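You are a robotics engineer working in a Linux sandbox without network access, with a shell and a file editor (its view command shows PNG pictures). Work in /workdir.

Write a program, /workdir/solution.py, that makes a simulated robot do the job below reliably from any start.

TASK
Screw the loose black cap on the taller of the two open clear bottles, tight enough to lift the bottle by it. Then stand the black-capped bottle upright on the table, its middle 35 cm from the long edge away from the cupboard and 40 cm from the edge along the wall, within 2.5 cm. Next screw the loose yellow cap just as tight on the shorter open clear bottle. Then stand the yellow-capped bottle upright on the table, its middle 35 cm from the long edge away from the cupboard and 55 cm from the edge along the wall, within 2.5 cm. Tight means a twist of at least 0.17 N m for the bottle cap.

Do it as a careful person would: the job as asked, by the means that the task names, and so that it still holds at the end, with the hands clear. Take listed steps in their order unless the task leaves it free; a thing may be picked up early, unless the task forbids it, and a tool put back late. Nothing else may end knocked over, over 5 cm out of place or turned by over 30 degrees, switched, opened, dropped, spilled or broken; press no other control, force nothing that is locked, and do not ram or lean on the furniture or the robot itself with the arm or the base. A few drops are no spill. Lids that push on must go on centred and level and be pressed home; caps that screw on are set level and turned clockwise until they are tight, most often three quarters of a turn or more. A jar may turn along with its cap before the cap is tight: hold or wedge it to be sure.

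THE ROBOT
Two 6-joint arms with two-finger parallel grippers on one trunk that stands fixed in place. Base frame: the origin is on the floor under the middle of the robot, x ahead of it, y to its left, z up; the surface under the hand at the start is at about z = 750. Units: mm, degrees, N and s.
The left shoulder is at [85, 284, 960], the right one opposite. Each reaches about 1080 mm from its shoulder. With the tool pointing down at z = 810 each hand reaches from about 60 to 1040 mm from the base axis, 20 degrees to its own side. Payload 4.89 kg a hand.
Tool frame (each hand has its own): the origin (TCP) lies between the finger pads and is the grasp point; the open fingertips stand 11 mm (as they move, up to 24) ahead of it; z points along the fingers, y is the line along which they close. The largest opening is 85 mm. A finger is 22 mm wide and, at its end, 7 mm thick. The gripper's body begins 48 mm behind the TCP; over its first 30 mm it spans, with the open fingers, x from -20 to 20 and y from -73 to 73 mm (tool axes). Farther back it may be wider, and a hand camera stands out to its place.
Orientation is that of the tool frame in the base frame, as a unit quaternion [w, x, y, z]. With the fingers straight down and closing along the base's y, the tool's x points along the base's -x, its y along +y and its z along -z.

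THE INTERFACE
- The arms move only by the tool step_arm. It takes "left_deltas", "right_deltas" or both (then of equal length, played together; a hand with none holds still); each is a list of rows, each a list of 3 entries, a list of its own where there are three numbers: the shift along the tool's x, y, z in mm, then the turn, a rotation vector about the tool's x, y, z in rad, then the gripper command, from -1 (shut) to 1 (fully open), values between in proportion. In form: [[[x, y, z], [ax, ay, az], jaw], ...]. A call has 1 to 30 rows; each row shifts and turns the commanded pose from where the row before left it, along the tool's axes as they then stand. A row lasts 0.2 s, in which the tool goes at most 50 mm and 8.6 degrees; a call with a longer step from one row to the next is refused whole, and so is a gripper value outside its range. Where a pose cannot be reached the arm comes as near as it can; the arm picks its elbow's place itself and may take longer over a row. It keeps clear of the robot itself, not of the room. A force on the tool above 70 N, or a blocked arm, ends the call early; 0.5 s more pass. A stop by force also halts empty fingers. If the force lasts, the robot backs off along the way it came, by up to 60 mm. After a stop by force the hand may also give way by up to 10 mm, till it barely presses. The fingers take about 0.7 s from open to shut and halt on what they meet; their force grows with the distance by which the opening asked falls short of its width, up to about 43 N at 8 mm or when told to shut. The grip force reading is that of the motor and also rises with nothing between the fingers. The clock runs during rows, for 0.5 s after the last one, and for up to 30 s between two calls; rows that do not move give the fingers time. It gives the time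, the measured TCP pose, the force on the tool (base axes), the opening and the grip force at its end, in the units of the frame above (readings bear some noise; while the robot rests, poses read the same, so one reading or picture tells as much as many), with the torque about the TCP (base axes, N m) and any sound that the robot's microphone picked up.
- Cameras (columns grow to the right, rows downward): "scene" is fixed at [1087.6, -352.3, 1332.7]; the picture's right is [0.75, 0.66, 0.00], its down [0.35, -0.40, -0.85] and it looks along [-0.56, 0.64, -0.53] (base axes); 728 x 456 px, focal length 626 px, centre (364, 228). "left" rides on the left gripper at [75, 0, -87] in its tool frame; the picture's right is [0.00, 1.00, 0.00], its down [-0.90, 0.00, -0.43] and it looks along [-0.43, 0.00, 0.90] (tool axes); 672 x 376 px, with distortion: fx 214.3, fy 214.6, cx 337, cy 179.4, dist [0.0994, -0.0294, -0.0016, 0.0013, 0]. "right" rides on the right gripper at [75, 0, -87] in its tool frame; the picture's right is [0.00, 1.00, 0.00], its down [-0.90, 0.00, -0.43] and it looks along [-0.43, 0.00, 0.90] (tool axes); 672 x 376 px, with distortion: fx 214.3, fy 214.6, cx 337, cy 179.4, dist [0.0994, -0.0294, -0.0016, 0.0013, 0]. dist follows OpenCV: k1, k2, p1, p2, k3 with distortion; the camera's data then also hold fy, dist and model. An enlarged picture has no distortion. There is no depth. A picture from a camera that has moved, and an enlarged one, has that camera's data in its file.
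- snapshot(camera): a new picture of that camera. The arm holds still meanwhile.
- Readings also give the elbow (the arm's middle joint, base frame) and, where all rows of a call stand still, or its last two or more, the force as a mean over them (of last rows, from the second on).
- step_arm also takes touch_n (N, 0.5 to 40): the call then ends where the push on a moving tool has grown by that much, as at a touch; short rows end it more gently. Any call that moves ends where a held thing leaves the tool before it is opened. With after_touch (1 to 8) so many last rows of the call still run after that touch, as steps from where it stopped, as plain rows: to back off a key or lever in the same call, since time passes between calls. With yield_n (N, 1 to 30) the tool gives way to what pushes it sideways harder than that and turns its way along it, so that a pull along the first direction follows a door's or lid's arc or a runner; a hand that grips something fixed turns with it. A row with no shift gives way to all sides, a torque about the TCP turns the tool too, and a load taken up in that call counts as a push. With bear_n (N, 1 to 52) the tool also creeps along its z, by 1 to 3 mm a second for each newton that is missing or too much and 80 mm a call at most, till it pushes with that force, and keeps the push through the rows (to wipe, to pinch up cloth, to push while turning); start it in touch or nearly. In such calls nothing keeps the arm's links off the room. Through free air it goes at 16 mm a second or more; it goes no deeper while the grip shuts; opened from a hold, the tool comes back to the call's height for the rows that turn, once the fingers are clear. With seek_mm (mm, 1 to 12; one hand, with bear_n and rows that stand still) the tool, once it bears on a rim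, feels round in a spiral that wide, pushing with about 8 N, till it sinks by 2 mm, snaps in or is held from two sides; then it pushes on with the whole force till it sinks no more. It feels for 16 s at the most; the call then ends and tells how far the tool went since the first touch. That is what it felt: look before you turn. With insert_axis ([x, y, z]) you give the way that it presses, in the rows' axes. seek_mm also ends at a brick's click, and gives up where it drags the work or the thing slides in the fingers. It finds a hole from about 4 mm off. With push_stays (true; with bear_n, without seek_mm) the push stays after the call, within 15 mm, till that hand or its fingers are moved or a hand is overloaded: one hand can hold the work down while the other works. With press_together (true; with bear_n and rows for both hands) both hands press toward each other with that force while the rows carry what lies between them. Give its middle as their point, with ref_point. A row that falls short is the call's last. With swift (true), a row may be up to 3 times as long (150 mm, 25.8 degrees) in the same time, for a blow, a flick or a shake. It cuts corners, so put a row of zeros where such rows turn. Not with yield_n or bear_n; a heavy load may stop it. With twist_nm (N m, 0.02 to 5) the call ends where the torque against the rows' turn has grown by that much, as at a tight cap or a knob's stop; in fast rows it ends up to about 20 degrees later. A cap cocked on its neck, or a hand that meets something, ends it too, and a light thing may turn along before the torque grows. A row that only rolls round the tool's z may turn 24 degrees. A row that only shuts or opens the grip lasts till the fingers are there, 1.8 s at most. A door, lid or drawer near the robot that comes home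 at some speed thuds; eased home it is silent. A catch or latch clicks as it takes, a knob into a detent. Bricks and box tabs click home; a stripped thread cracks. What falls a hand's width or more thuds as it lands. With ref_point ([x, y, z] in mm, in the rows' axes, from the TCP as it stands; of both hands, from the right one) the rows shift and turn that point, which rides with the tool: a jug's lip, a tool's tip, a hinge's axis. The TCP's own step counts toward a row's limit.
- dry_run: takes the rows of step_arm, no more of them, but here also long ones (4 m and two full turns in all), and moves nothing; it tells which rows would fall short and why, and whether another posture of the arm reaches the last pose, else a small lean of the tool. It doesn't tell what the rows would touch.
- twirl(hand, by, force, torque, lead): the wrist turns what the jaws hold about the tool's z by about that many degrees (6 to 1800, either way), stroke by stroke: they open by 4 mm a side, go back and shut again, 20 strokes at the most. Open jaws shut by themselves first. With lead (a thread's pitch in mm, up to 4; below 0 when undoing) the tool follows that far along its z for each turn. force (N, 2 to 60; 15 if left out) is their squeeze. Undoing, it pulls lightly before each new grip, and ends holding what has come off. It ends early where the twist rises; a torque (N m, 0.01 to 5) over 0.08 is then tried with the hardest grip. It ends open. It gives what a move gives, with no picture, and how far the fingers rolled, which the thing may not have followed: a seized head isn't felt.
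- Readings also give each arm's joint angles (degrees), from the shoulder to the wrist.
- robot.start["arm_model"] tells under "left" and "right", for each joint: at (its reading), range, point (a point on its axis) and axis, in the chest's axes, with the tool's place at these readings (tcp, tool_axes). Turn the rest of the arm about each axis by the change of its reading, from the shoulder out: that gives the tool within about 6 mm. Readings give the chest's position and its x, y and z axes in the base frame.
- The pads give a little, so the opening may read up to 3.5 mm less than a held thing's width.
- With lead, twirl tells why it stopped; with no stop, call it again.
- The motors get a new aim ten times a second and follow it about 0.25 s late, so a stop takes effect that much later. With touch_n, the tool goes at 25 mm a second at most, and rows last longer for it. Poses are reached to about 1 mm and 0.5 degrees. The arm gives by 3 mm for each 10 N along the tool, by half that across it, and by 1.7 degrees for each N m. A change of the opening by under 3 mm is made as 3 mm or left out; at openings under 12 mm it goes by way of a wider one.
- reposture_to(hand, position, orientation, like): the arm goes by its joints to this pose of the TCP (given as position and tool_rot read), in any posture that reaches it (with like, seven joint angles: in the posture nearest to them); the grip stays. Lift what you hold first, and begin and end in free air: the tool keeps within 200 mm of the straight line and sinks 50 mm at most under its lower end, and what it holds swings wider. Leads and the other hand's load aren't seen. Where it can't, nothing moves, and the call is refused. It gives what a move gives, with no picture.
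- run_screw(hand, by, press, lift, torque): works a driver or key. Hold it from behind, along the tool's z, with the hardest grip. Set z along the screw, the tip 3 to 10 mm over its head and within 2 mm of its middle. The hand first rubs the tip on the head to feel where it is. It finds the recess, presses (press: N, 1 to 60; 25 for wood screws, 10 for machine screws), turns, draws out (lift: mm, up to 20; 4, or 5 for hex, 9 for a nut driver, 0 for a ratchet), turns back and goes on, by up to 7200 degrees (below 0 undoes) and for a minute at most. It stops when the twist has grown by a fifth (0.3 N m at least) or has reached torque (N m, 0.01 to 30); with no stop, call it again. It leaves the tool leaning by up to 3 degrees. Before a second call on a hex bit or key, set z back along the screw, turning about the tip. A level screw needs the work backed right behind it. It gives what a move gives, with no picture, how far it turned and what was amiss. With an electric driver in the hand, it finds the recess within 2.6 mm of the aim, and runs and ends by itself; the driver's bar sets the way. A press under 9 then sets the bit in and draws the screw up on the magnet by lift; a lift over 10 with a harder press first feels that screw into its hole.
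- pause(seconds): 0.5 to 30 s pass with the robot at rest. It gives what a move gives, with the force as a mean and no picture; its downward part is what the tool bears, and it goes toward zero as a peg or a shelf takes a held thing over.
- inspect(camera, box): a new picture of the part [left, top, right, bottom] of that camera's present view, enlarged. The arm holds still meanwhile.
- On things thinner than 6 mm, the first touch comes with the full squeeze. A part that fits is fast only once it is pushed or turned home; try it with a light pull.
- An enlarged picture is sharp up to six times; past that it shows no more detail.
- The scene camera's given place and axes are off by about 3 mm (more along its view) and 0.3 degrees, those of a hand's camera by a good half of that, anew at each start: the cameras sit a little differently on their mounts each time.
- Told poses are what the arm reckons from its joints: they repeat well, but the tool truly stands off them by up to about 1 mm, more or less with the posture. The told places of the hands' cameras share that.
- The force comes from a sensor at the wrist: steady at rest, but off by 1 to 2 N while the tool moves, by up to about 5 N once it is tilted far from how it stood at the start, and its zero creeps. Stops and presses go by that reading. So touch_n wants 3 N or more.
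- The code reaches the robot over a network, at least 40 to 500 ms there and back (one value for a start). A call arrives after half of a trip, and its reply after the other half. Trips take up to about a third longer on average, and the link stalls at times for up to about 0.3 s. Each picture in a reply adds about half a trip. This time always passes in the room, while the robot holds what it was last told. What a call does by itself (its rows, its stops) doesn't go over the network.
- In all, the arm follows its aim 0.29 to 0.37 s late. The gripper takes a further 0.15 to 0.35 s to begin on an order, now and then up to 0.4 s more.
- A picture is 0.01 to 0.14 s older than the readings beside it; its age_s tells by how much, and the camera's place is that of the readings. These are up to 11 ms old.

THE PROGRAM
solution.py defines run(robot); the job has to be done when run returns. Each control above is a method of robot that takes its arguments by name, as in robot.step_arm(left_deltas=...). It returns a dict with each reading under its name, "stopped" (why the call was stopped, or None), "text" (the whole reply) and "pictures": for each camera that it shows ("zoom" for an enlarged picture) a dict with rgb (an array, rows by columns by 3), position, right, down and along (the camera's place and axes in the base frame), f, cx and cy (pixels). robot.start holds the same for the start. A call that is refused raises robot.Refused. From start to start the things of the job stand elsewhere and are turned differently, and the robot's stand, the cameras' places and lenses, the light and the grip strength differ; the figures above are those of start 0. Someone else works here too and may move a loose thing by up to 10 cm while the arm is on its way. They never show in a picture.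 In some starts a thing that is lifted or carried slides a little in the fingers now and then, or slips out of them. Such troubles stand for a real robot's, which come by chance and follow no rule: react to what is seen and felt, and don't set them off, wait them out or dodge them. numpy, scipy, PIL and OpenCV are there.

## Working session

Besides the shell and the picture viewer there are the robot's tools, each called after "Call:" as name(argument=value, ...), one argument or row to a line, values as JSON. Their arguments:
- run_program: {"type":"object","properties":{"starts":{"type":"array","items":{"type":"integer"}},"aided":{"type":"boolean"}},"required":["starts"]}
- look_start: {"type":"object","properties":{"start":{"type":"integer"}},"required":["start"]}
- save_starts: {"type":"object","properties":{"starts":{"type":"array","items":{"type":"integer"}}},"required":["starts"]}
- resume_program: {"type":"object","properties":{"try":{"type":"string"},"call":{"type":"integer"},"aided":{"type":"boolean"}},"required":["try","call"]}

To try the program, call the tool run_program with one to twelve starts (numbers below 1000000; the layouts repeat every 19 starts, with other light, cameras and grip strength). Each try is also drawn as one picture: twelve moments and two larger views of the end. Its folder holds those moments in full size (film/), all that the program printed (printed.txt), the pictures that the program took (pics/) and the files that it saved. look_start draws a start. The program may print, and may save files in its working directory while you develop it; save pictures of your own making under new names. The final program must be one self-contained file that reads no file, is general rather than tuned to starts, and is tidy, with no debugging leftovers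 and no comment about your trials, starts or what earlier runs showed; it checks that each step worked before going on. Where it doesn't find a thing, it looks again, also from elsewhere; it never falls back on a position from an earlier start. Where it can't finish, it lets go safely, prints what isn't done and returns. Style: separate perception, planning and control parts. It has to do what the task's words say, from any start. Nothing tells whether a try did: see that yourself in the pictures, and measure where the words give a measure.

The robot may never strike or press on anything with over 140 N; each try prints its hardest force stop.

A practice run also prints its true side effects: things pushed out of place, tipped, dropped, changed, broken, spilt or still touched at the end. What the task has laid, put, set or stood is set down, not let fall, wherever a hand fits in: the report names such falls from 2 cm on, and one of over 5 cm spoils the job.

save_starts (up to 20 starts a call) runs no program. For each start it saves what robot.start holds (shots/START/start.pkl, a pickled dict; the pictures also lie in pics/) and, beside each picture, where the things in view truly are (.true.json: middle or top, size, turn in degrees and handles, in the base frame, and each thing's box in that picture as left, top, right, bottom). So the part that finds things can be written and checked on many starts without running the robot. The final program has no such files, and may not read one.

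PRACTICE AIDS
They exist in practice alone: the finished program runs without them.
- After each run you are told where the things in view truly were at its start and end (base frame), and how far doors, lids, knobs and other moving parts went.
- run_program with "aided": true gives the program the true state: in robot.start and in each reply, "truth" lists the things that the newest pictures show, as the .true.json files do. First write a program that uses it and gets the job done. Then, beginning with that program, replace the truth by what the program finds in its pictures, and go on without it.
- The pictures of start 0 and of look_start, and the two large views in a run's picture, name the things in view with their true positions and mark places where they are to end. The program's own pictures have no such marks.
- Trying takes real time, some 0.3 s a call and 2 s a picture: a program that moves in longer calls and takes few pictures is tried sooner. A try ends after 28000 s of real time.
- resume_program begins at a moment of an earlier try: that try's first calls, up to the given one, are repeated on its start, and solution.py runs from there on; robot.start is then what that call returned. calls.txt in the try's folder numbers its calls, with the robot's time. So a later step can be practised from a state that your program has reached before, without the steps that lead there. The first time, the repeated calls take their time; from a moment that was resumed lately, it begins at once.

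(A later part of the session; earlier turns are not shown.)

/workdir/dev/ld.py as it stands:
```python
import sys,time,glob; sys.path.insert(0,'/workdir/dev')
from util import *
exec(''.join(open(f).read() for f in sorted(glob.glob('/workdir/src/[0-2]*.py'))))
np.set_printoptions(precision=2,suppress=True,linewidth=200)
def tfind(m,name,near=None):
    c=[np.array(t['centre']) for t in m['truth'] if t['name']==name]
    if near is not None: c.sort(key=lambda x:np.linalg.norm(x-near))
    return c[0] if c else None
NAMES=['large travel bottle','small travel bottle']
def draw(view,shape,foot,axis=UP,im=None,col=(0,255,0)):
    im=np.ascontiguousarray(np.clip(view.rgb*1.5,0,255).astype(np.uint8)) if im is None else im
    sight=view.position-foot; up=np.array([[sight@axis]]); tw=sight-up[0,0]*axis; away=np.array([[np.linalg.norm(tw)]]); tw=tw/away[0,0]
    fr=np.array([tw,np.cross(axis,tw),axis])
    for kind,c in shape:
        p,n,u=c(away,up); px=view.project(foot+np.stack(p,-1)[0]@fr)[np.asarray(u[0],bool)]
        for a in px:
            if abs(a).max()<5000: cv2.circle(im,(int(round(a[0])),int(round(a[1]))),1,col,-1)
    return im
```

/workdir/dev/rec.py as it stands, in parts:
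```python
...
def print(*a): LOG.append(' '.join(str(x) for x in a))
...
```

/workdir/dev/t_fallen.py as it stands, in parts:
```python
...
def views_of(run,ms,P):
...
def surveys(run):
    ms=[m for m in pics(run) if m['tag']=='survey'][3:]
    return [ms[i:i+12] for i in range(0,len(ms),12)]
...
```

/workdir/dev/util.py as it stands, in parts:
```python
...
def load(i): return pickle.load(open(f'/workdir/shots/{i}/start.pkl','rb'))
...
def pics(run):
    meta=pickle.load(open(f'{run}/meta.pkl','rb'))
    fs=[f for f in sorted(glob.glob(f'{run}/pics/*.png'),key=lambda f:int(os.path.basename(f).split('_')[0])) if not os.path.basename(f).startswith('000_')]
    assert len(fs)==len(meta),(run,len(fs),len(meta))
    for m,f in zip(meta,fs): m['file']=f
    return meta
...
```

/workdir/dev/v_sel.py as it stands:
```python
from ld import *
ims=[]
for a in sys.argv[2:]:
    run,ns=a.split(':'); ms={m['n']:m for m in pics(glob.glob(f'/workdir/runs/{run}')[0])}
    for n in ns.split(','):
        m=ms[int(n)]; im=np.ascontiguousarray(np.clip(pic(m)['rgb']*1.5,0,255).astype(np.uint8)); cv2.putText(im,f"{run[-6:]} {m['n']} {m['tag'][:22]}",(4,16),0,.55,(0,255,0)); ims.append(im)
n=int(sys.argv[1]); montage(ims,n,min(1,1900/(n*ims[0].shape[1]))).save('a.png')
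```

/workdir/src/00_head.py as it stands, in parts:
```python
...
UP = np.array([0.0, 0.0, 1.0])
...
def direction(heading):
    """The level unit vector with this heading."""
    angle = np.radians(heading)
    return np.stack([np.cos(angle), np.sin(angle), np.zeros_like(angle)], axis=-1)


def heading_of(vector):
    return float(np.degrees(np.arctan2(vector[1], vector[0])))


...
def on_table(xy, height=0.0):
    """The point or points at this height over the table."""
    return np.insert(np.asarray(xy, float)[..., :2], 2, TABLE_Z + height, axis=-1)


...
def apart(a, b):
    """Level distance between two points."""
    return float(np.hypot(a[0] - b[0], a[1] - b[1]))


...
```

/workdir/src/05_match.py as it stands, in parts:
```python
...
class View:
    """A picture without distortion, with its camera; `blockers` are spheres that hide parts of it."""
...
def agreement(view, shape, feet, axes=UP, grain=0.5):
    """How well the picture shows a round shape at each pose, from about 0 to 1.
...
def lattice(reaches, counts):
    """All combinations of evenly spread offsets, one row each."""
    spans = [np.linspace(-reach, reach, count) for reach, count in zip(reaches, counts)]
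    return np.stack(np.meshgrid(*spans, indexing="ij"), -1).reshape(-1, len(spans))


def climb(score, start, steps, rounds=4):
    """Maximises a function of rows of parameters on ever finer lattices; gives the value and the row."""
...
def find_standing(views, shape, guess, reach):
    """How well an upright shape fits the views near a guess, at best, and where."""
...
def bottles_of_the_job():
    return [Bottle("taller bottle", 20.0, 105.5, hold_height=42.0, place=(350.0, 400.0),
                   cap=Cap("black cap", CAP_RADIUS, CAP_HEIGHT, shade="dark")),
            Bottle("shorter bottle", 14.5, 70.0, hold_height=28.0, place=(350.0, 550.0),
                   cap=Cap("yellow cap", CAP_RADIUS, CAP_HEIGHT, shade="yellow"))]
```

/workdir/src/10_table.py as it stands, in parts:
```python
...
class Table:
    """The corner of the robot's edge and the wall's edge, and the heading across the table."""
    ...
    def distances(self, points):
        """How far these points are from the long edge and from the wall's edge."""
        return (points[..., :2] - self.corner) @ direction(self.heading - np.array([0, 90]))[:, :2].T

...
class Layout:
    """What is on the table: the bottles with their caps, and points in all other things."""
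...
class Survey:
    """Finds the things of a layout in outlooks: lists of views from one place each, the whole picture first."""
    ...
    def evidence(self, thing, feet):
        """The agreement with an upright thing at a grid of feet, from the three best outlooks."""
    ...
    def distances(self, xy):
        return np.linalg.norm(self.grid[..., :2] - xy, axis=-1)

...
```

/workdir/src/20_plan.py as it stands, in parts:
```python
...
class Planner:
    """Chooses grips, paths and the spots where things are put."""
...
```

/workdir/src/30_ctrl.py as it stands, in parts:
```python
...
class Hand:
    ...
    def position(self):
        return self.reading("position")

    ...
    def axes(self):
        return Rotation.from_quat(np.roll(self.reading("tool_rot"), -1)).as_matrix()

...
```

```bash
cd /workdir; F='run_down\|press_home\|^      .* cap \|layout t'; grep -v "$F" runs/014_start3/log.txt | cut -c1-190 | sed -n 5,36p; echo; grep -v "$F" runs/014_start5/log.txt | cut -c1-190 | sed -n 5,28p
```

```text
Looking again: ARRANGED.
      taller bottle  False []
      shorter bottle  [830.7 -73. ] [([831, -73], 0.46, 'dar'), ([1001, 447], 0.23, 'dar')]
      taller bottle L [700.7 202. ] [([1001, 447], 0.65, 'oth'), ([701, 202], 0.63, 'dar'), ([993, -173], 0.62, 'oth'), ([693, 247], 0.61, 'dar')]
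   58 examine<right taller bottle [0.06, 0.34] [692.8 228.9] 101  moved [-7.8 26.9] err [-0.2  0.9] z 770.0 tilt 90
   righting taller bottle None
   60 examine<clear_spot<right black cap [0.86, 0.72] [650.3 230. ] up hollow 0.00 -0.30 moved [-0.4 -2. ] err [0.3 0. ] z 758.0 tilt 0
   righting black cap (array([8.8, 0. ]), array([68.8,  0. ]), array([803.2, 132. ]), array([0., 0., 1.]))
   64 pick<tip<clear_spot<right black cap [0.84, 0.41] [650.4 230.1] up hollow 0.00 -0.25 moved [0.1 0.1] err [0.4 0.1] z 758.0 tilt 0
   66 pick<tip<clear_spot<right black cap [0.85, 0.58] [650. 230.] up hollow 0.00 -0.10 moved [-0.4 -0.1] err [-0.  0.] z 758.0 tilt 0
   85 examine<right taller bottle [0.03, 0.2] [692.8 228.9] 101  moved [0. 0.] err [-0.2  0.9] z 770.0 tilt 90
Looking again: the taller bottle is not where it was seen.
      taller bottle  False [([891, -200], 0.19, 'dar')]
      shorter bottle  [830.7 -73. ] [([831, -73], 0.52, 'dar'), ([1001, 447], 0.21, 'oth')]
      taller bottle L [690.7 262. ] [([991, -166], 0.62, 'oth'), ([1006, 447], 0.6, 'oth'), ([691, 262], 0.54, 'dar'), ([698, 192], 0.51, 'dar')]
   110 examine<right taller bottle [0.05, 0.14] [690.7 262. ] 0  moved [0. 0.] err [-2.3 34. ] z 770.0 tilt 90
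Looking again: the taller bottle is not where it was seen.
      taller bottle  False []
      shorter bottle  [830.7 -73. ] [([831, -73], 0.44, 'dar'), ([1003, 450], 0.23, 'oth')]
      taller bottle L [698.2 189.5] [([1003, 447], 0.65, 'oth'), ([986, -203], 0.58, 'oth'), ([698, 190], 0.48, 'dar'), ([688, 262], 0.45, 'dar')]
   135 examine<right taller bottle [0.04, 0.32] [692.7 229.4] 101  moved [-5.4 39.9] err [-0.3  1.4] z 770.0 tilt 90
   righting taller bottle (array([-79.1,  45. ]), array([-17.6, -45. ]), array([683.2, 222. ]), array([-0.,  0.,  1.]))
   139 pick<tip<right taller bottle [0.09, 0.26] [693.7 228.8] 101  moved [ 1.  -0.6] err [0.7 0.8] z 770.0 tilt 90
   141 pick<tip<right taller bottle [0.07, 0.2] [693.7 228.8] 101  moved [0. 0.] err [0.7 0.8] z 770.0 tilt 90
Looking again: the taller bottle is not where it was seen.
      taller bottle  False []
      shorter bottle  [830.7 -73. ] [([831, -73], 0.46, 'dar'), ([1001, 447], 0.21, 'dar')]
      taller bottle L [700.7 202. ] [([1006, 447], 0.63, 'dar'), ([701, 202], 0.62, 'dar'), ([693, 250], 0.6, 'dar'), ([996, -168], 0.59, 'oth')]
   167 examine<right taller bottle [0.08, 0.19] [700.7 202. ] 0  moved [0. 0.] err [  7.7 -26. ] z 770.0 tilt 90
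Looking again: the taller bottle is not where it was seen.
      taller bottle  False []
      shorter bottle  [830.7 -73. ] [([831, -73], 0.46, 'dar'), ([1001, 447], 0.2, 'oth')]

   29 pick shorter bottle [0.48] [772.3 -32.2] up  moved [-2.6  1.6] err [-0.7  0.8] z 785.0 tilt 0
   31 pick shorter bottle [0.45] [773.2 -32.9] up  moved [ 0.8 -0.8] err [0.2 0.1] z 785.0 tilt 0
Looking again: ARRANGED.
      taller bottle  [703.5 174.2] [([704, 174], 0.35, 'dar')]
      shorter bottle  False [([948, 450], 0.21, 'dar'), ([598, 62], 0.21, 'dar')]
      shorter bottle L [750.1   3.9] [([750, 4], 0.95, 'dar'), ([955, 445], 0.94, 'dar'), ([954, -167], 0.79, 'oth'), ([936, -230], 0.74, 'oth')]
   63 examine<right shorter bottle [0.05, 0.32] [748.5   6.1] 163  moved [-1.6  2.2] err [-0.5  1.1] z 765.0 tilt 90
   righting shorter bottle (array([-17.2,  45. ]), array([ 59.7, -45. ]), array([755.1,  13.9]), array([ 0., -0.,  1.]))
   67 pick<tip<right shorter bottle [0.08, 0.26] [748.    4.5] 164  moved [-0.5 -1.6] err [-1.  -0.5] z 765.0 tilt 90
   69 pick<tip<right shorter bottle [0.04, 0.13] [748.    4.5] 164  moved [0. 0.] err [55.  26.5] z 765.0 tilt 90
Looking again: the shorter bottle is not where it was seen.
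      taller bottle  [703.5 174.2] [([704, 174], 0.41, 'dar')]
      shorter bottle  False [([948, 448], 0.21, 'oth')]
      shorter bottle L [697.4 -23.3] [([697, -23], 0.92, 'dar'), ([955, 443], 0.9, 'dar'), ([952, -165], 0.74, 'oth'), ([972, -80], 0.46, 'dar')]
   95 examine<right shorter bottle [0.05, 0.29] [691.4 -20.9] 177  moved [-6.1  2.4] err [-1.6  1.1] z 765.0 tilt 90
   righting shorter bottle (array([-2.8, 45. ]), array([ 55.5, -45. ]), array([695. , -15.8]), array([-0., -0.,  1.]))
   99 pick<tip<right shorter bottle [0.12, 0.44] [692.  -21.2] 177  moved [ 0.6 -0.3] err [-1.   0.8] z 765.0 tilt 90
   101 pick<tip<right shorter bottle [0.12, 0.3] [694.8 -22.4] 179  moved [ 2.8 -1.2] err [ 1.8 -0.4] z 765.0 tilt 90
   113 examine<right shorter bottle [0.45] [694.8 -15.9] up  moved [-0.1 -0.1] err [-0.2  0.1] z 785.0 tilt 0
      taller bottle  [703.5 174.2] [([704, 174], 0.42, 'dar'), ([841, -199], 0.2, 'dar')]
      shorter bottle  [695.  -15.8] [([695, -16], 0.45, 'dar'), ([948, 448], 0.2, 'oth')]
   133 examine<right<screw_on black cap [0.88, 0.72] [599.  230.9] up hollow 0.00 -0.28 moved [-2.3  3.6] err [-1.   0.9] z 758.0 tilt 0
   136 pick<carry<ready_bottle<screw_on taller bottle [0.48] [702.8 171.7] up  moved [-0.7 -2.4] err [-1.2  0.7] z 803.0 tilt 0
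   138 pick<carry<ready_bottle<screw_on taller bottle [0.46] [703.3 171.4] up  moved [ 0.5 -0.3] err [-0.7  0.4] z 803.0 tilt 0
```

```bash
cd /workdir && F='run_down\|press_home\|^      .* cap \|layout t'; grep -v "$F" runs/014_start9/log.txt | cut -c1-190 | sed -n 7,26p; echo; grep -v "$F" runs/014_start4/log.txt | cut -c1-230 | grep -A14 "slipped\|  ! "  | head -24; echo; grep -v "$F" runs/014_start1/log.txt | cut -c1-190 | grep -A10 ARRANGED
```

```text
Looking again: ARRANGED.
      taller bottle  False []
      shorter bottle  [808.  -27.1] [([808, -27], 0.42, 'dar'), ([1002, 498], 0.22, 'dar')]
      taller bottle L [773.5 190.5] [([773, 190], 0.86, 'dar'), ([1002, 480], 0.85, 'dar'), ([998, -125], 0.72, 'dar'), ([896, 150], 0.51, 'dar')]
   61 examine<right taller bottle [0.06, 0.23] [773.5 190.5] 0  moved [0. 0.] err [-3.5 -9.5] z 770.0 tilt 90
Looking again: the taller bottle is not where it was seen.
      taller bottle  False [([890, -147], 0.2, 'dar')]
      shorter bottle  [808.  -27.1] [([808, -27], 0.43, 'dar'), ([1002, 498], 0.21, 'oth'), ([761, 171], 0.21, 'dar')]
      taller bottle L [765.9 178. ] [([1002, 483], 0.8, 'dar'), ([766, 178], 0.77, 'dar'), ([995, -107], 0.75, 'oth'), ([983, -165], 0.66, 'oth')]
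   86 examine<right taller bottle [0.05, 0.37] [777.3 200.5] 60  moved [11.4 22.5] err [0.3 0.5] z 770.0 tilt 90
   righting taller bottle (array([-120.2,   45. ]), array([ 73.7, -45. ]), array([776. , 210.5]), array([-0., -0.,  1.]))
   90 pick<tip<right taller bottle [0.07, 0.37] [777.1 198.9] 60  moved [-0.2 -1.6] err [ 0.1 -1.1] z 770.0 tilt 90
   92 pick<tip<right taller bottle [0.08, 0.27] [777.1 200.6] 61  moved [0.  1.7] err [0.1 0.6] z 770.0 tilt 90
   105 examine<right taller bottle [0.46] [776.8 208.3] up  moved [ 0.8 -2.2] err [ 0.8 -0.7] z 803.0 tilt 0
      taller bottle  [776.  210.5] [([776, 210], 0.43, 'dar')]
      shorter bottle  [805.5 -27.1] [([806, -27], 0.47, 'dar'), ([1002, 495], 0.21, 'dar'), ([889, 440], 0.19, 'dar')]
   125 examine<right<screw_on black cap [0.9, 0.76] [650.2 280. ] up hollow 0.00 -0.32 moved [-0.9 -0.8] err [ 0.2 -0. ] z 758.0 tilt 0
   128 pick<carry<ready_bottle<screw_on taller bottle [0.51] [775.3 208.5] up  moved [-0.7 -1.9] err [-0.7 -0.5] z 803.0 tilt 0
   130 pick<carry<ready_bottle<screw_on taller bottle [0.53] [776.3 208.1] up  moved [ 0.9 -0.5] err [ 0.3 -0.9] z 803.0 tilt 0
   139 carry<ready_bottle<screw_on taller bottle [0.53] [716.9 180. ] up  moved [ 0.9 -0.6] err [-0.1 -0. ] z 803.0 tilt 0

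  ! 37 62.7 carry<ready_bottle<screw_on step_arm ['stopped in row 10 (left hand): the held thing left the tool; the commanded pose is now the measured one'] [763.9, 180.3, 883.2] 0.0 85.1
Looking again: the held thing slipped out.
      taller bottle  False []
      shorter bottle  [877.9  52.1] [([878, 52], 0.43, 'dar')]
      taller bottle L [765.8 130. ] [([766, 130], 0.89, 'dar'), ([1032, -166], 0.84, 'oth'), ([941, 119], 0.71, 'dar'), ([1030, 469], 0.68, 'dar')]
   64 examine<right taller bottle [0.06, 0.37] [762.6 132.3] -113  moved [-3.2  2.3] err [0.6 0.3] z 770.0 tilt 90
   righting taller bottle (array([67.1, 45. ]), array([ 71.2, -45. ]), array([763.5, 180. ]), array([ 0., -0.,  1.]))
   68 pick<tip<right taller bottle [0.11, 0.48] [763.  133.4] -113  moved [0.4 1.1] err [1.  1.4] z 770.0 tilt 90
   70 pick<tip<right taller bottle [0.16, 0.25] [771.1 145.3] 65  moved [ 8.1 11.9] err [ 9.1 13.3] z 770.0 tilt 90
   83 examine<right taller bottle [0.45] [764.9 182.4] up  moved [1.4 2.4] err [0.9 0.4] z 803.0 tilt 0
      taller bottle  [763.5 182.5] [([763, 183], 0.41, 'dar'), ([942, -148], 0.24, 'dar')]
      shorter bottle  [877.9  52.1] [([878, 52], 0.48, 'dar'), ([1050, 499], 0.22, 'oth'), ([940, -148], 0.2, 'dar'), ([701, 278], 0.2, 'dar')]
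   103 examine<right<screw_on black cap [0.9, 0.76] [700.4 281. ] up hollow 0.00 -0.25 moved [-1.   0.8] err [0.4 1. ] z 758.0 tilt 0
   106 take_hold<screw_on taller bottle [0.57] [764.2 182.4] up  moved [ 0.7 -0.1] err [0.2 0.4] z 803.0 tilt 0
   109 take_hold<screw_on taller bottle [0.32] [764.  182.6] up  moved [-0.2  0.2] err [-0.   0.6] z 803.0 tilt 0
   115 see_neck<screw_on taller bottle [0.42] [764.6 183.5] up  moved [0.6 0.9] err [0.6 1.5] z 803.0 tilt 0

Looking again: ARRANGED.
      taller bottle  [831.5 193.9] [([832, 194], 0.36, 'dar')]
      shorter bottle  False [([817, 226], 0.2, 'dar'), ([947, 446], 0.2, 'dar')]
      shorter bottle L [776.3  31.5] [([776, 31], 0.98, 'dar'), ([952, 436], 0.97, 'dar'), ([936, -231], 0.83, 'oth'), ([954, -171], 0.81, 'oth')]
   293 examine<right shorter bottle [0.07, 0.47] [783.7  35.5] -169  moved [7.4 4.1] err [-0.3 -0.5] z 765.0 tilt 90
   righting shorter bottle (array([11.1, 45. ]), array([ 58.6, -45. ]), array([783.7, -21. ]), array([-0., -0.,  1.]))
   297 pick<tip<right shorter bottle [0.12, 0.61] [784.8  35.8] -169  moved [1.1 0.3] err [ 0.8 -0.2] z 765.0 tilt 90
   299 pick<tip<right shorter bottle [0.18, 0.54] [784.4  35.6] -169  moved [-0.4 -0.2] err [ 0.4 -0.4] z 765.0 tilt 90
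   311 examine<right shorter bottle [0.54] [784.3 -21.1] up  moved [ 0.5 -0.1] err [ 0.3 -1.1] z 785.0 tilt 0
      taller bottle  [831.5 201.4] [([832, 201], 0.44, 'dar')]
      shorter bottle  [781.2 -23.5] [([781, -24], 0.58, 'yel'), ([849, 231], 0.21, 'dar')]
```

```bash
cd /workdir/dev && python3 v_sel.py 3 014_start5:67,69 014_start4:70 014_start3:81,83,85 && python3 - <<'EOF'
import pickle
for c in pickle.load(open('/workdir/runs/014_start5/calls.pkl','rb')):
    if 64<=c[0]<=70: print(c[0],c[1],c[4]['time_s'],c[4]['left_position'],c[4]['left_wrist_force'],c[4].get('stopped'))
EOF
```

```text
Traceback (most recent call last):
  File "/workdir/dev/v_sel.py", line 6, in <module>
    m=ms[int(n)]; im=np.ascontiguousarray(np.clip(pic(m)['rgb']*1.5,0,255).astype(np.uint8)); cv2.putText(im,f"{run[-6:]} {m['n']} {m['tag'][:22]}",(4,16),0,.55,(0,255,0)); ims.append(im)
      ~~^^^^^^^^
KeyError: 81
```

View /workdir/dev/a.png

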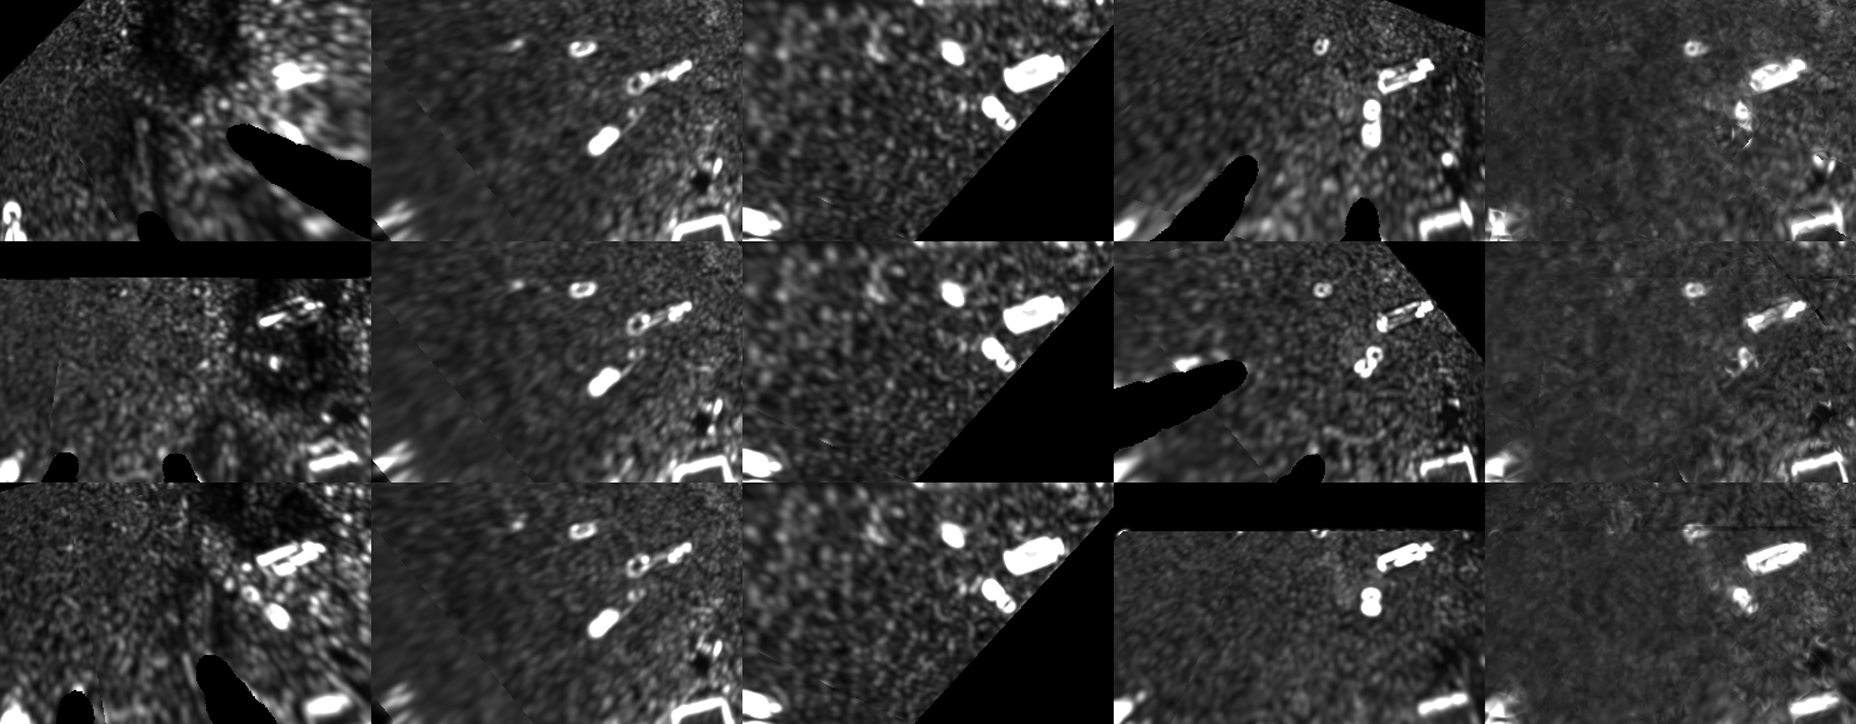

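```bash
cd /workdir/dev && python3 v_sel.py 3 014_start5:67,69 014_start4:70 014_start3:139,141,85 ; python3 - <<'EOF'
import pickle
for c in pickle.load(open('/workdir/runs/014_start5/calls.pkl','rb')):
    if 64<=c[0]<=70: print(c[0],c[1],c[4]['time_s'],c[4]['left_position'],c[4]['left_wrist_force'],c[4].get('stopped'))
EOF
cat ld.py; cat t_fallen.py | head -20
```

```text
64 pick<tip<right 106.9 [745.4, -45.9, 899.5] [-0.3, 1.2, -0.3] None
65 travel<pick<tip<right 110.9 [739.6, 8.7, 890.0] [-1.6, 0.4, 0.7] None
66 travel<pick<tip<right 112.1 [739.3, 8.5, 876.3] [-1.9, 0.9, 0.8] None
68 pick<tip<right 114.1 [739.3, 7.1, 811.0] [-1.0, 0.3, 1.3] None
70 let_go<clear_hands 116.5 [739.0, 7.8, 860.5] [-1.7, -0.2, 0.5] None
import sys,time,glob; sys.path.insert(0,'/workdir/dev')
from util import *
exec(''.join(open(f).read() for f in sorted(glob.glob('/workdir/src/[0-2]*.py'))))
np.set_printoptions(precision=2,suppress=True,linewidth=200)
def tfind(m,name,near=None):
    c=[np.array(t['centre']) for t in m['truth'] if t['name']==name]
    if near is not None: c.sort(key=lambda x:np.linalg.norm(x-near))
    return c[0] if c else None
NAMES=['large travel bottle','small travel bottle']
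def draw(view,shape,foot,axis=UP,im=None,col=(0,255,0)):
    im=np.ascontiguousarray(np.clip(view.rgb*1.5,0,255).astype(np.uint8)) if im is None else im
    sight=view.position-foot; up=np.array([[sight@axis]]); tw=sight-up[0,0]*axis; away=np.array([[np.linalg.norm(tw)]]); tw=tw/away[0,0]
    fr=np.array([tw,np.cross(axis,tw),axis])
    for kind,c in shape:
        p,n,u=c(away,up); px=view.project(foot+np.stack(p,-1)[0]@fr)[np.asarray(u[0],bool)]
        for a in px:
            if abs(a).max()<5000: cv2.circle(im,(int(round(a[0])),int(round(a[1]))),1,col,-1)
    return im
from ld import *
exec(open('/workdir/src/40_job.py').read().split('class Job')[0]) if 0 else None
def views_of(run,ms,P):
    out=[]
    for m in ms:
        r=m['read']; B=[]
        for side,arm in (('left',P.top),('right',P.holder)):
            A=Rotation.from_quat(np.roll(r[side+'_tool_rot'],-1)).as_matrix()
            B+=[hand_spheres(np.array(r[side+'_position']),A,r[side+'_gripper_width']),arm.links(np.array(r[side+'_joint angles']))]
        out.append(View(pic(m),blockers=np.vstack(B)))
    return out
def surveys(run):
    ms=[m for m in pics(run) if m['tag']=='survey'][3:]
    return [ms[i:i+12] for i in range(0,len(ms),12)]
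if __name__=='__main__':
  run='/workdir/runs/011_start126'; P=Planner(load(12))
  for ms in surveys(run)[1:4]:
    V=views_of(run,ms,P); L=Layout(Table(np.array([533.5,650.6]),-.26),bottles_of_the_job()); S=Survey([V[i:i+3] for i in range(0,12,3)],L)
    b=L.bottles[0]; t0=time.time(); axes=direction(np.arange(0,360,10)); mid=S.grid+UP*b.radius
    maps=np.array([S.evidence(b,mid,a) for a in axes]); sc=maps.max(0); pk=(sc==ndimage.maximum_filter(sc,15))&(sc>.12)
```

View /workdir/dev/a.png

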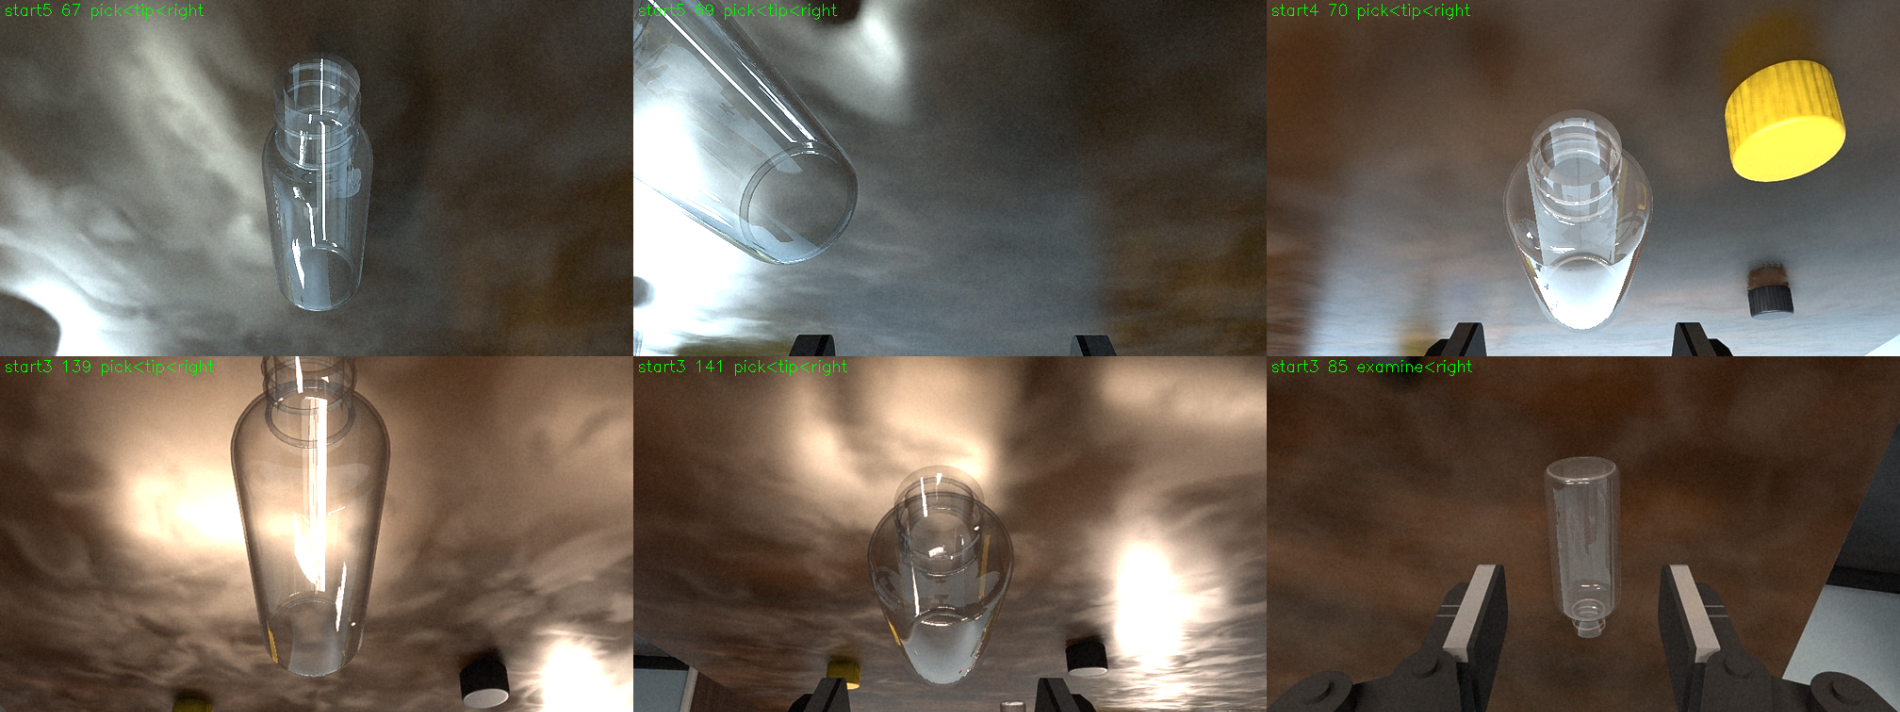

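```bash
cd /workdir/dev && cat > t_polar.py <<'EOF'
from t_fallen import *
import re,collections
P=Planner(load(12)); _field=View.field
def field(self,kind,blur):
    mode=MODE[0]
    if kind!='lines' or mode=='bright': return _field(self,kind,blur)
    if (mode,blur) not in self.fields:
        smooth=cv2.GaussianBlur(self.logs,None,blur); pale=smooth@np.float32([.15,.35,.5])
        xx,yy,xy=(cv2.Sobel(pale,-1,*o,ksize=3)/4 for o in((2,0),(0,2),(1,1)))
        lap=xx+yy
        if mode=='dark': sign=-(lap>0).astype(np.float32)
        elif mode=='both': sign=-np.sign(lap)
        elif mode=='half': sign=np.where(lap<0,1,-.5)
        elif mode.startswith('glare'):
            back=cv2.GaussianBlur(pale,None,8*blur); g=np.clip((back-np.log(float(mode[5:])))/.4+.5,0,1); sign=np.where(lap<0,1,-g)
        v=np.dstack([yy-xx,-2*xy])*sign[...,None]; s=np.linalg.norm(v,axis=2)
        grain=np.percentile(np.hypot(yy-xx,2*xy),50); crest=cv2.dilate(s,np.ones((2*int(1.5*blur+.5)+1,)*2,np.uint8))
        self.fields[mode,blur]=np.dstack([v/np.hypot(crest,3*grain)[...,None],self.clear]).astype(np.float32)
    return self.fields[mode,blur]
View.field=field; MODE=['bright']; MODES=['bright','dark','both','half','glare110']
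def one(run):
    out=[]; L={int(l.split()[0]):l for l in open(run+'/log.txt') if re.match(r' +\d+ (take_hold|pick|see_neck)\S* (taller|shorter) bottle .* up ',l)}
    for m in pics(run):
        if m['n'] in L:
            k=int('shorter' in L[m['n']]); c=tfind(m,NAMES[k])
            if c is None or c[2]<780: continue
            b=bottles_of_the_job()[k]; b.capped='stand' in m['tag']; V=views_of(run,[m],P); row=[]
            off=np.cross(V[0].axes[:,2],UP)[:2]; off=off/np.linalg.norm(off)
            for mode in MODES:
                MODE[0]=mode; f,xy=find_standing(V,b.shape,c[:2],13); f0,_=find_standing(V,b.shape,c[:2]+24*off,13); row.append((f,f0,*(xy-c[:2])))
            out.append((m['tag'].split('<')[0]+('L' if V[0].position[2]<900 else 'H')+'c'*b.capped,row))
    return out
if __name__=='__main__':
    from multiprocessing import Pool
    R=sum(Pool().map(one,glob.glob('../runs/01[0234]_*')),[]); G=collections.defaultdict(list)
    for t,r in R: G[t].append(r)
    for t,r in sorted(G.items()):
        r=np.array(r); print(t,len(r))
        for j,mode in enumerate(MODES):
            e=np.hypot(r[:,j,2],r[:,j,3]); print('   %-9s fit min %.2f p10 %.2f med %.2f | off med %.2f max %.2f | err med %.1f p90 %.1f max %.1f'%(mode,r[:,j,0].min(),*np.percentile(r[:,j,0],[10,50]),np.median(r[:,j,1]),r[:,j,1].max(),*np.percentile(e,[50,90,100])))
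EOF
time python3 t_polar.py
```

```text
pickH 30
   bright    fit min 0.39 p10 0.43 med 0.50 | off med 0.12 max 0.17 | err med 1.2 p90 3.0 max 4.1
   dark      fit min 0.24 p10 0.34 med 0.37 | off med 0.14 max 0.36 | err med 2.4 p90 5.4 max 6.4
   both      fit min 0.41 p10 0.50 med 0.54 | off med 0.14 max 0.52 | err med 1.4 p90 3.5 max 4.4
   half      fit min 0.42 p10 0.45 med 0.52 | off med 0.13 max 0.45 | err med 1.2 p90 3.0 max 4.1
   glare110  fit min 0.39 p10 0.43 med 0.50 | off med 0.11 max 0.17 | err med 1.2 p90 3.0 max 4.1
pickHc 56
   bright    fit min 0.45 p10 0.53 med 0.60 | off med 0.11 max 0.17 | err med 1.6 p90 3.0 max 3.9
   dark      fit min 0.31 p10 0.33 med 0.37 | off med 0.13 max 0.18 | err med 2.3 p90 4.5 max 6.9
   both      fit min 0.50 p10 0.56 med 0.61 | off med 0.13 max 0.27 | err med 1.5 p90 3.0 max 3.9
   half      fit min 0.48 p10 0.54 med 0.61 | off med 0.12 max 0.24 | err med 1.6 p90 3.0 max 3.9
   glare110  fit min 0.45 p10 0.53 med 0.60 | off med 0.11 max 0.17 | err med 1.6 p90 3.0 max 3.9
see_neckH 31
   bright    fit min 0.36 p10 0.39 med 0.46 | off med 0.10 max 0.14 | err med 2.2 p90 3.1 max 4.0
   dark      fit min 0.27 p10 0.31 med 0.35 | off med 0.12 max 0.15 | err med 3.2 p90 4.9 max 5.4
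   both      fit min 0.40 p10 0.43 med 0.52 | off med 0.12 max 0.17 | err med 2.1 p90 3.1 max 4.0
   half      fit min 0.38 p10 0.41 med 0.50 | off med 0.12 max 0.15 | err med 2.2 p90 3.3 max 4.0
   glare110  fit min 0.35 p10 0.40 med 0.47 | off med 0.10 max 0.14 | err med 2.2 p90 3.2 max 4.0
take_holdH 31
   bright    fit min 0.47 p10 0.49 med 0.56 | off med 0.13 max 0.18 | err med 1.6 p90 2.6 max 3.9
   dark      fit min 0.32 p10 0.34 med 0.39 | off med 0.15 max 0.41 | err med 2.9 p90 4.2 max 5.2
   both      fit min 0.48 p10 0.52 med 0.57 | off med 0.15 max 0.54 | err med 1.8 p90 3.1 max 3.9
   half      fit min 0.48 p10 0.51 med 0.57 | off med 0.14 max 0.48 | err med 1.7 p90 3.1 max 3.9
   glare110  fit min 0.47 p10 0.49 med 0.56 | off med 0.13 max 0.18 | err med 1.6 p90 2.6 max 3.9
take_holdL 31
   bright    fit min 0.27 p10 0.32 med 0.39 | off med 0.12 max 0.18 | err med 1.9 p90 2.6 max 3.2
   dark      fit min 0.23 p10 0.27 med 0.35 | off med 0.13 max 0.30 | err med 1.6 p90 3.5 max 4.5
   both      fit min 0.33 p10 0.41 med 0.50 | off med 0.14 max 0.42 | err med 2.1 p90 3.7 max 5.1
   half      fit min 0.30 p10 0.38 med 0.45 | off med 0.14 max 0.39 | err med 2.0 p90 3.1 max 5.3
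   glare110  fit min 0.27 p10 0.33 med 0.39 | off med 0.12 max 0.34 | err med 1.9 p90 2.6 max 3.2
real	0m26.328s
user	0m47.499s
sys	0m1.393s
```

```bash
cd /workdir/dev && cat > t_lying.py <<'EOF'
from t_polar import *
def corr(run):
    l=[l for l in open(run+'/log.txt') if 'correction [' in l][0]; return np.array(l.split('[')[1].split(']')[0].split(),float)
def fix(V,run):
    for v in V: v.position=v.position+v.axes@corr(run)
    return V
def lying2(views,thing,reach,pitch=3.0,K=8,g=1.0):
    def score(poses,grain=0.5):
        axes=direction(poses[:,2]); feet=on_table(poses,thing.radius)-thing.length/2*axes
        return np.mean([agreement(v,thing.shape,feet,axes,grain) for v in views],axis=0)
    n=int(2*reach/pitch)+1; trials=np.r_[thing.xy,0]+lattice([reach,reach,177.5],[n,n,72])
    s=score(trials,g)
    fit,pose=max((climb(score,t,[.8,.8,1.5]) for t in trials[np.argsort(-s)[:K]]),key=lambda a:a[0])
    return fit,pose[:2],direction(pose[2])
def cases():
    out=[]
    for run,head in (('013_start3',102),('014_start3',101),('013_start4',141),('014_start9',60),('014_start4',-113),('014_start5',None),('014_start1',-169)):
        run='../runs/'+run; ms=pics(run); k=int(run[-1] in '51')
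        ex=[m for m in ms if m['tag']=='examine<right' and tfind(m,NAMES[k]) is not None and tfind(m,NAMES[k])[2]<775]
        groups=[]
        for m in ex:
            if groups and m['n']-groups[-1][-1]['n']<5: groups[-1].append(m)
            else: groups.append([m])
        out+=[(run,k,head,g) for g in groups[:4]]
        out+=[(run,k,head,[m]) for m in ms if m['tag']=='pick<tip<right'][:4]
    return out
def one(c):
    run,k,head,g=c; V=fix(views_of(run,g,P),run); b=bottles_of_the_job()[k]; b.capped=run.endswith(('013_start4','014_start1')); t=tfind(g[0],NAMES[k])
    rng=np.random.default_rng(g[0]['n']); reach=20+.27*b.length if len(g)>1 else 13; b.xy=t[:2]+rng.uniform(-.6,.6,2)*reach; s=f"{run[-10:]} {g[0]['n']:4d} n{len(g)} {head}"
    for mode,f in (('bright',find_lying),('bright',lying2),('half',lying2),('both',lying2)):
        MODE[0]=mode; t0=time.time(); fit,xy,ax=f(V,b,reach); s+=' | %.2f e%4.1f h%4.0f t%.0f'%(fit,apart(xy,t),heading_of(ax),time.time()-t0)
    return s
def neck(run):
    ms=[m for m in pics(run) if m['tag'].startswith('see_neck')]; out=[]
    L={int(l.split()[0]):l for l in open(run+'/log.txt') if ' see_neck' in l and '!' not in l}
    for a,m in zip(ms[::2],ms[1::2]):
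        k=int('shorter' in L[m['n']]); b=bottles_of_the_job()[k]; V=fix(views_of(run,[a,m],P),run); t=tfind(m,NAMES[k]); row=[]
        for mode in ('bright','half','both'):
            MODE[0]=mode; f,xy=find_standing(V,b.shape,t[:2],8); row.append((f,apart(xy,t)))
        out.append(row)
    return out
if __name__=='__main__':
    from multiprocessing import Pool
    print(*Pool().map(one,cases()),sep='\n')
    R=np.array(sum(Pool().map(neck,glob.glob('../runs/01[234]_*')),[])); print(len(R),np.percentile(R,[0,50,90,100],axis=0).transpose(1,2,0))
EOF
time python3 t_lying.py
```

```text
013_start3   50 n3 102 | 0.32 e 0.6 h 102 t1 | 0.32 e 0.7 h 102 t2 | 0.36 e 1.1 h 102 t2 | 0.40 e 1.3 h 101 t2
013_start3   76 n3 102 | 0.34 e 0.5 h 102 t1 | 0.34 e 0.6 h 102 t2 | 0.36 e 0.8 h 102 t2 | 0.39 e 1.1 h 101 t2
013_start3  102 n3 102 | 0.19 e14.1 h 103 t1 | 0.21 e 0.6 h 102 t2 | 0.26 e 0.5 h 102 t2 | 0.30 e 1.6 h 102 t2
013_start3  128 n3 102 | 0.29 e 1.0 h 102 t1 | 0.31 e 0.9 h 102 t2 | 0.35 e 1.1 h 102 t2 | 0.38 e 1.2 h 102 t2
014_start3   53 n3 101 | 0.21 e18.6 h -79 t1 | 0.33 e 0.9 h 101 t2 | 0.37 e 1.4 h 101 t2 | 0.41 e 1.5 h 101 t2
014_start3   80 n3 101 | 0.27 e 1.0 h 101 t1 | 0.27 e 1.0 h 101 t1 | 0.30 e 1.2 h 101 t2 | 0.31 e 1.5 h 101 t2
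014_start3  105 n3 101 | 0.20 e 1.1 h 100 t1 | 0.20 e 1.1 h 100 t2 | 0.26 e 1.0 h 100 t2 | 0.31 e 0.9 h 101 t2
014_start3  130 n3 101 | 0.32 e 1.4 h 101 t1 | 0.32 e 1.4 h 101 t2 | 0.36 e 1.3 h 101 t2 | 0.39 e 1.2 h 101 t2
014_start3  139 n1 101 | 0.25 e 1.8 h 101 t0 | 0.25 e 1.9 h 101 t0 | 0.42 e 3.7 h 101 t0 | 0.45 e 1.4 h 101 t0
014_start3  141 n1 101 | 0.11 e10.4 h 110 t0 | 0.22 e 1.7 h 102 t0 | 0.31 e 1.6 h 102 t0 | 0.34 e 2.0 h 101 t0
014_start3  196 n1 101 | 0.25 e16.0 h -79 t0 | 0.27 e 1.2 h 101 t0 | 0.42 e 1.6 h 101 t0 | 0.44 e 3.0 h 101 t0
014_start3  198 n1 101 | 0.20 e 4.0 h 101 t0 | 0.20 e 7.3 h  99 t0 | 0.29 e 2.1 h 103 t0 | 0.35 e 2.2 h 100 t0
013_start4  175 n3 141 | 0.41 e 1.6 h 141 t2 | 0.41 e 1.5 h 140 t2 | 0.49 e 1.6 h 140 t2 | 0.51 e 1.5 h 140 t2
013_start4  204 n3 141 | 0.41 e 1.6 h 141 t2 | 0.41 e 1.6 h 141 t2 | 0.48 e 1.5 h 140 t2 | 0.49 e 1.5 h 140 t2
013_start4  231 n3 141 | 0.26 e 1.2 h 138 t2 | 0.42 e 1.6 h 140 t2 | 0.49 e 1.6 h 140 t2 | 0.51 e 1.6 h 140 t2
013_start4  258 n3 141 | 0.25 e 1.1 h 138 t2 | 0.40 e 1.6 h 141 t2 | 0.47 e 1.5 h 140 t2 | 0.49 e 1.5 h 140 t2
014_start9   56 n3 60 | 0.36 e 0.7 h  60 t1 | 0.36 e 0.6 h  60 t2 | 0.41 e 0.6 h  60 t2 | 0.41 e 0.5 h  60 t2
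014_start9   81 n3 60 | 0.36 e 0.6 h  60 t1 | 0.36 e 0.7 h  60 t2 | 0.42 e 0.6 h  60 t2 | 0.42 e 0.6 h  60 t2
014_start9   90 n1 60 | 0.36 e 0.9 h  59 t0 | 0.39 e 0.6 h  60 t0 | 0.49 e 0.6 h  60 t0 | 0.52 e 0.6 h  60 t0
014_start9   92 n1 60 | 0.23 e 4.8 h  59 t0 | 0.28 e 1.4 h  60 t0 | 0.32 e 1.0 h  61 t0 | 0.34 e 3.5 h  61 t0
014_start4   59 n3 -113 | 0.37 e 0.6 h-113 t1 | 0.37 e 0.6 h-113 t2 | 0.42 e 0.6 h-113 t2 | 0.44 e 0.6 h-112 t2
014_start4   68 n1 -113 | 0.48 e 1.8 h-113 t0 | 0.48 e 1.8 h-112 t0 | 0.52 e 1.9 h-113 t0 | 0.54 e 1.9 h-113 t0
014_start4   70 n1 -113 | 0.24 e19.9 h  64 t0 | 0.30 e 3.3 h-112 t0 | 0.35 e 3.5 h-112 t0 | 0.41 e 0.6 h-113 t0
014_start5   58 n3 None | 0.32 e 1.2 h 163 t1 | 0.32 e 1.1 h 163 t1 | 0.41 e 1.1 h 163 t1 | 0.43 e 1.9 h 162 t1
014_start5   90 n3 None | 0.29 e 2.0 h 177 t1 | 0.29 e 1.9 h 177 t1 | 0.38 e 1.7 h 178 t1 | 0.42 e 1.7 h 179 t1
014_start5   67 n1 None | 0.34 e 1.0 h 162 t0 | 0.34 e 1.0 h 162 t0 | 0.38 e 1.0 h 162 t0 | 0.39 e 0.2 h 162 t0
014_start5   69 n1 None | 0.23 e 8.3 h 166 t0 | 0.28 e 2.8 h 176 t0 | 0.35 e 1.1 h 177 t0 | 0.42 e 1.2 h 177 t0
014_start5   99 n1 None | 0.44 e 1.3 h 177 t0 | 0.44 e 1.3 h 177 t0 | 0.45 e 1.3 h 177 t0 | 0.45 e 1.2 h 177 t0
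014_start5  101 n1 None | 0.31 e 2.1 h 179 t0 | 0.37 e 1.6 h 177 t0 | 0.39 e 1.6 h 177 t0 | 0.41 e 2.2 h 178 t0
014_start1  288 n3 -169 | 0.46 e 0.6 h-169 t1 | 0.46 e 0.5 h-169 t1 | 0.50 e 0.6 h-169 t1 | 0.51 e 0.6 h-168 t1
014_start1  297 n1 -169 | 0.60 e 0.8 h-169 t0 | 0.61 e 0.8 h-169 t0 | 0.61 e 0.8 h-169 t0 | 0.61 e 1.2 h-170 t0
014_start1  299 n1 -169 | 0.53 e 0.5 h-169 t0 | 0.54 e 0.5 h-169 t0 | 0.55 e 0.5 h-169 t0 | 0.55 e 1.3 h-170 t0
31 [[[0.33 0.39 0.46 0.49]
  [0.02 0.82 1.67 2.18]]

 [[0.35 0.43 0.49 0.52]
  [0.13 0.92 1.82 1.97]]

 [[0.4  0.46 0.51 0.53]
  [0.19 1.36 1.83 1.95]]]
real	1m5.406s
user	2m7.504s
sys	0m1.242s
```

```bash
cd /workdir/dev && cat > t_surv2.py <<'EOF'
from t_polar import *
def one(run):
    l=[l for l in open(run+'/log.txt') if 'layout t' in l][0]; T=Table(np.array(l.split('[')[1].split(']')[0].split(),float),float(l.split(']')[1].split()[0]))
    out=[]
    for ms in surveys(run)[:3]:
        V=views_of(run,ms,P); tr=[t for m in ms for t in m['truth']]
        for k in (0,1):
            c=[t['centre'] for t in tr if t['name']==NAMES[k]]; o=[t['centre'] for t in tr if t['name']==NAMES[1-k]]
            if not c or not o: continue
            c=c[0]; row=[]
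            for mode in ('bright','half'):
                MODE[0]=mode; L=Layout(T,bottles_of_the_job()); S=Survey([V[i:i+3] for i in range(0,12,3)],L); b=L.bottles[k]
                b.capped=any(t['name']=='bottle cap' and apart(t['centre'],c)<5 for t in tr)
                sc=S.evidence(b,S.grid); near=S.distances(c[:2])<20
                row+=[sc[near].max() if c[2]>780 else np.nan,sc[~near&(S.distances(o[0][:2])>20)].max(),sc[S.distances(o[0][:2])<20].max()]
            out.append([k]+row)
    return out
from multiprocessing import Pool
R=np.array(sum(Pool().map(one,glob.glob('../runs/01[24]_*')),[]))
for k in(0,1): print(k,(R[:,0]==k).sum()); print(np.nanpercentile(R[R[:,0]==k,1:],[0,10,50,90,100],axis=0))
EOF
time python3 t_surv2.py
```

```text
0 26
[[0.34 0.14 0.09 0.37 0.16 0.1 ]
 [0.36 0.15 0.1  0.41 0.18 0.13]
 [0.4  0.18 0.13 0.45 0.21 0.18]
 [0.47 0.22 0.15 0.49 0.23 0.2 ]
 [0.47 0.24 0.19 0.5  0.26 0.23]]
1 26
[[0.38 0.18 0.09 0.4  0.2  0.1 ]
 [0.4  0.19 0.14 0.44 0.21 0.15]
 [0.45 0.21 0.2  0.47 0.24 0.21]
 [0.56 0.24 0.23 0.58 0.27 0.24]
 [0.65 0.3  0.27 0.66 0.31 0.27]]
real	2m55.482s
user	5m1.354s
sys	0m1.095s
```

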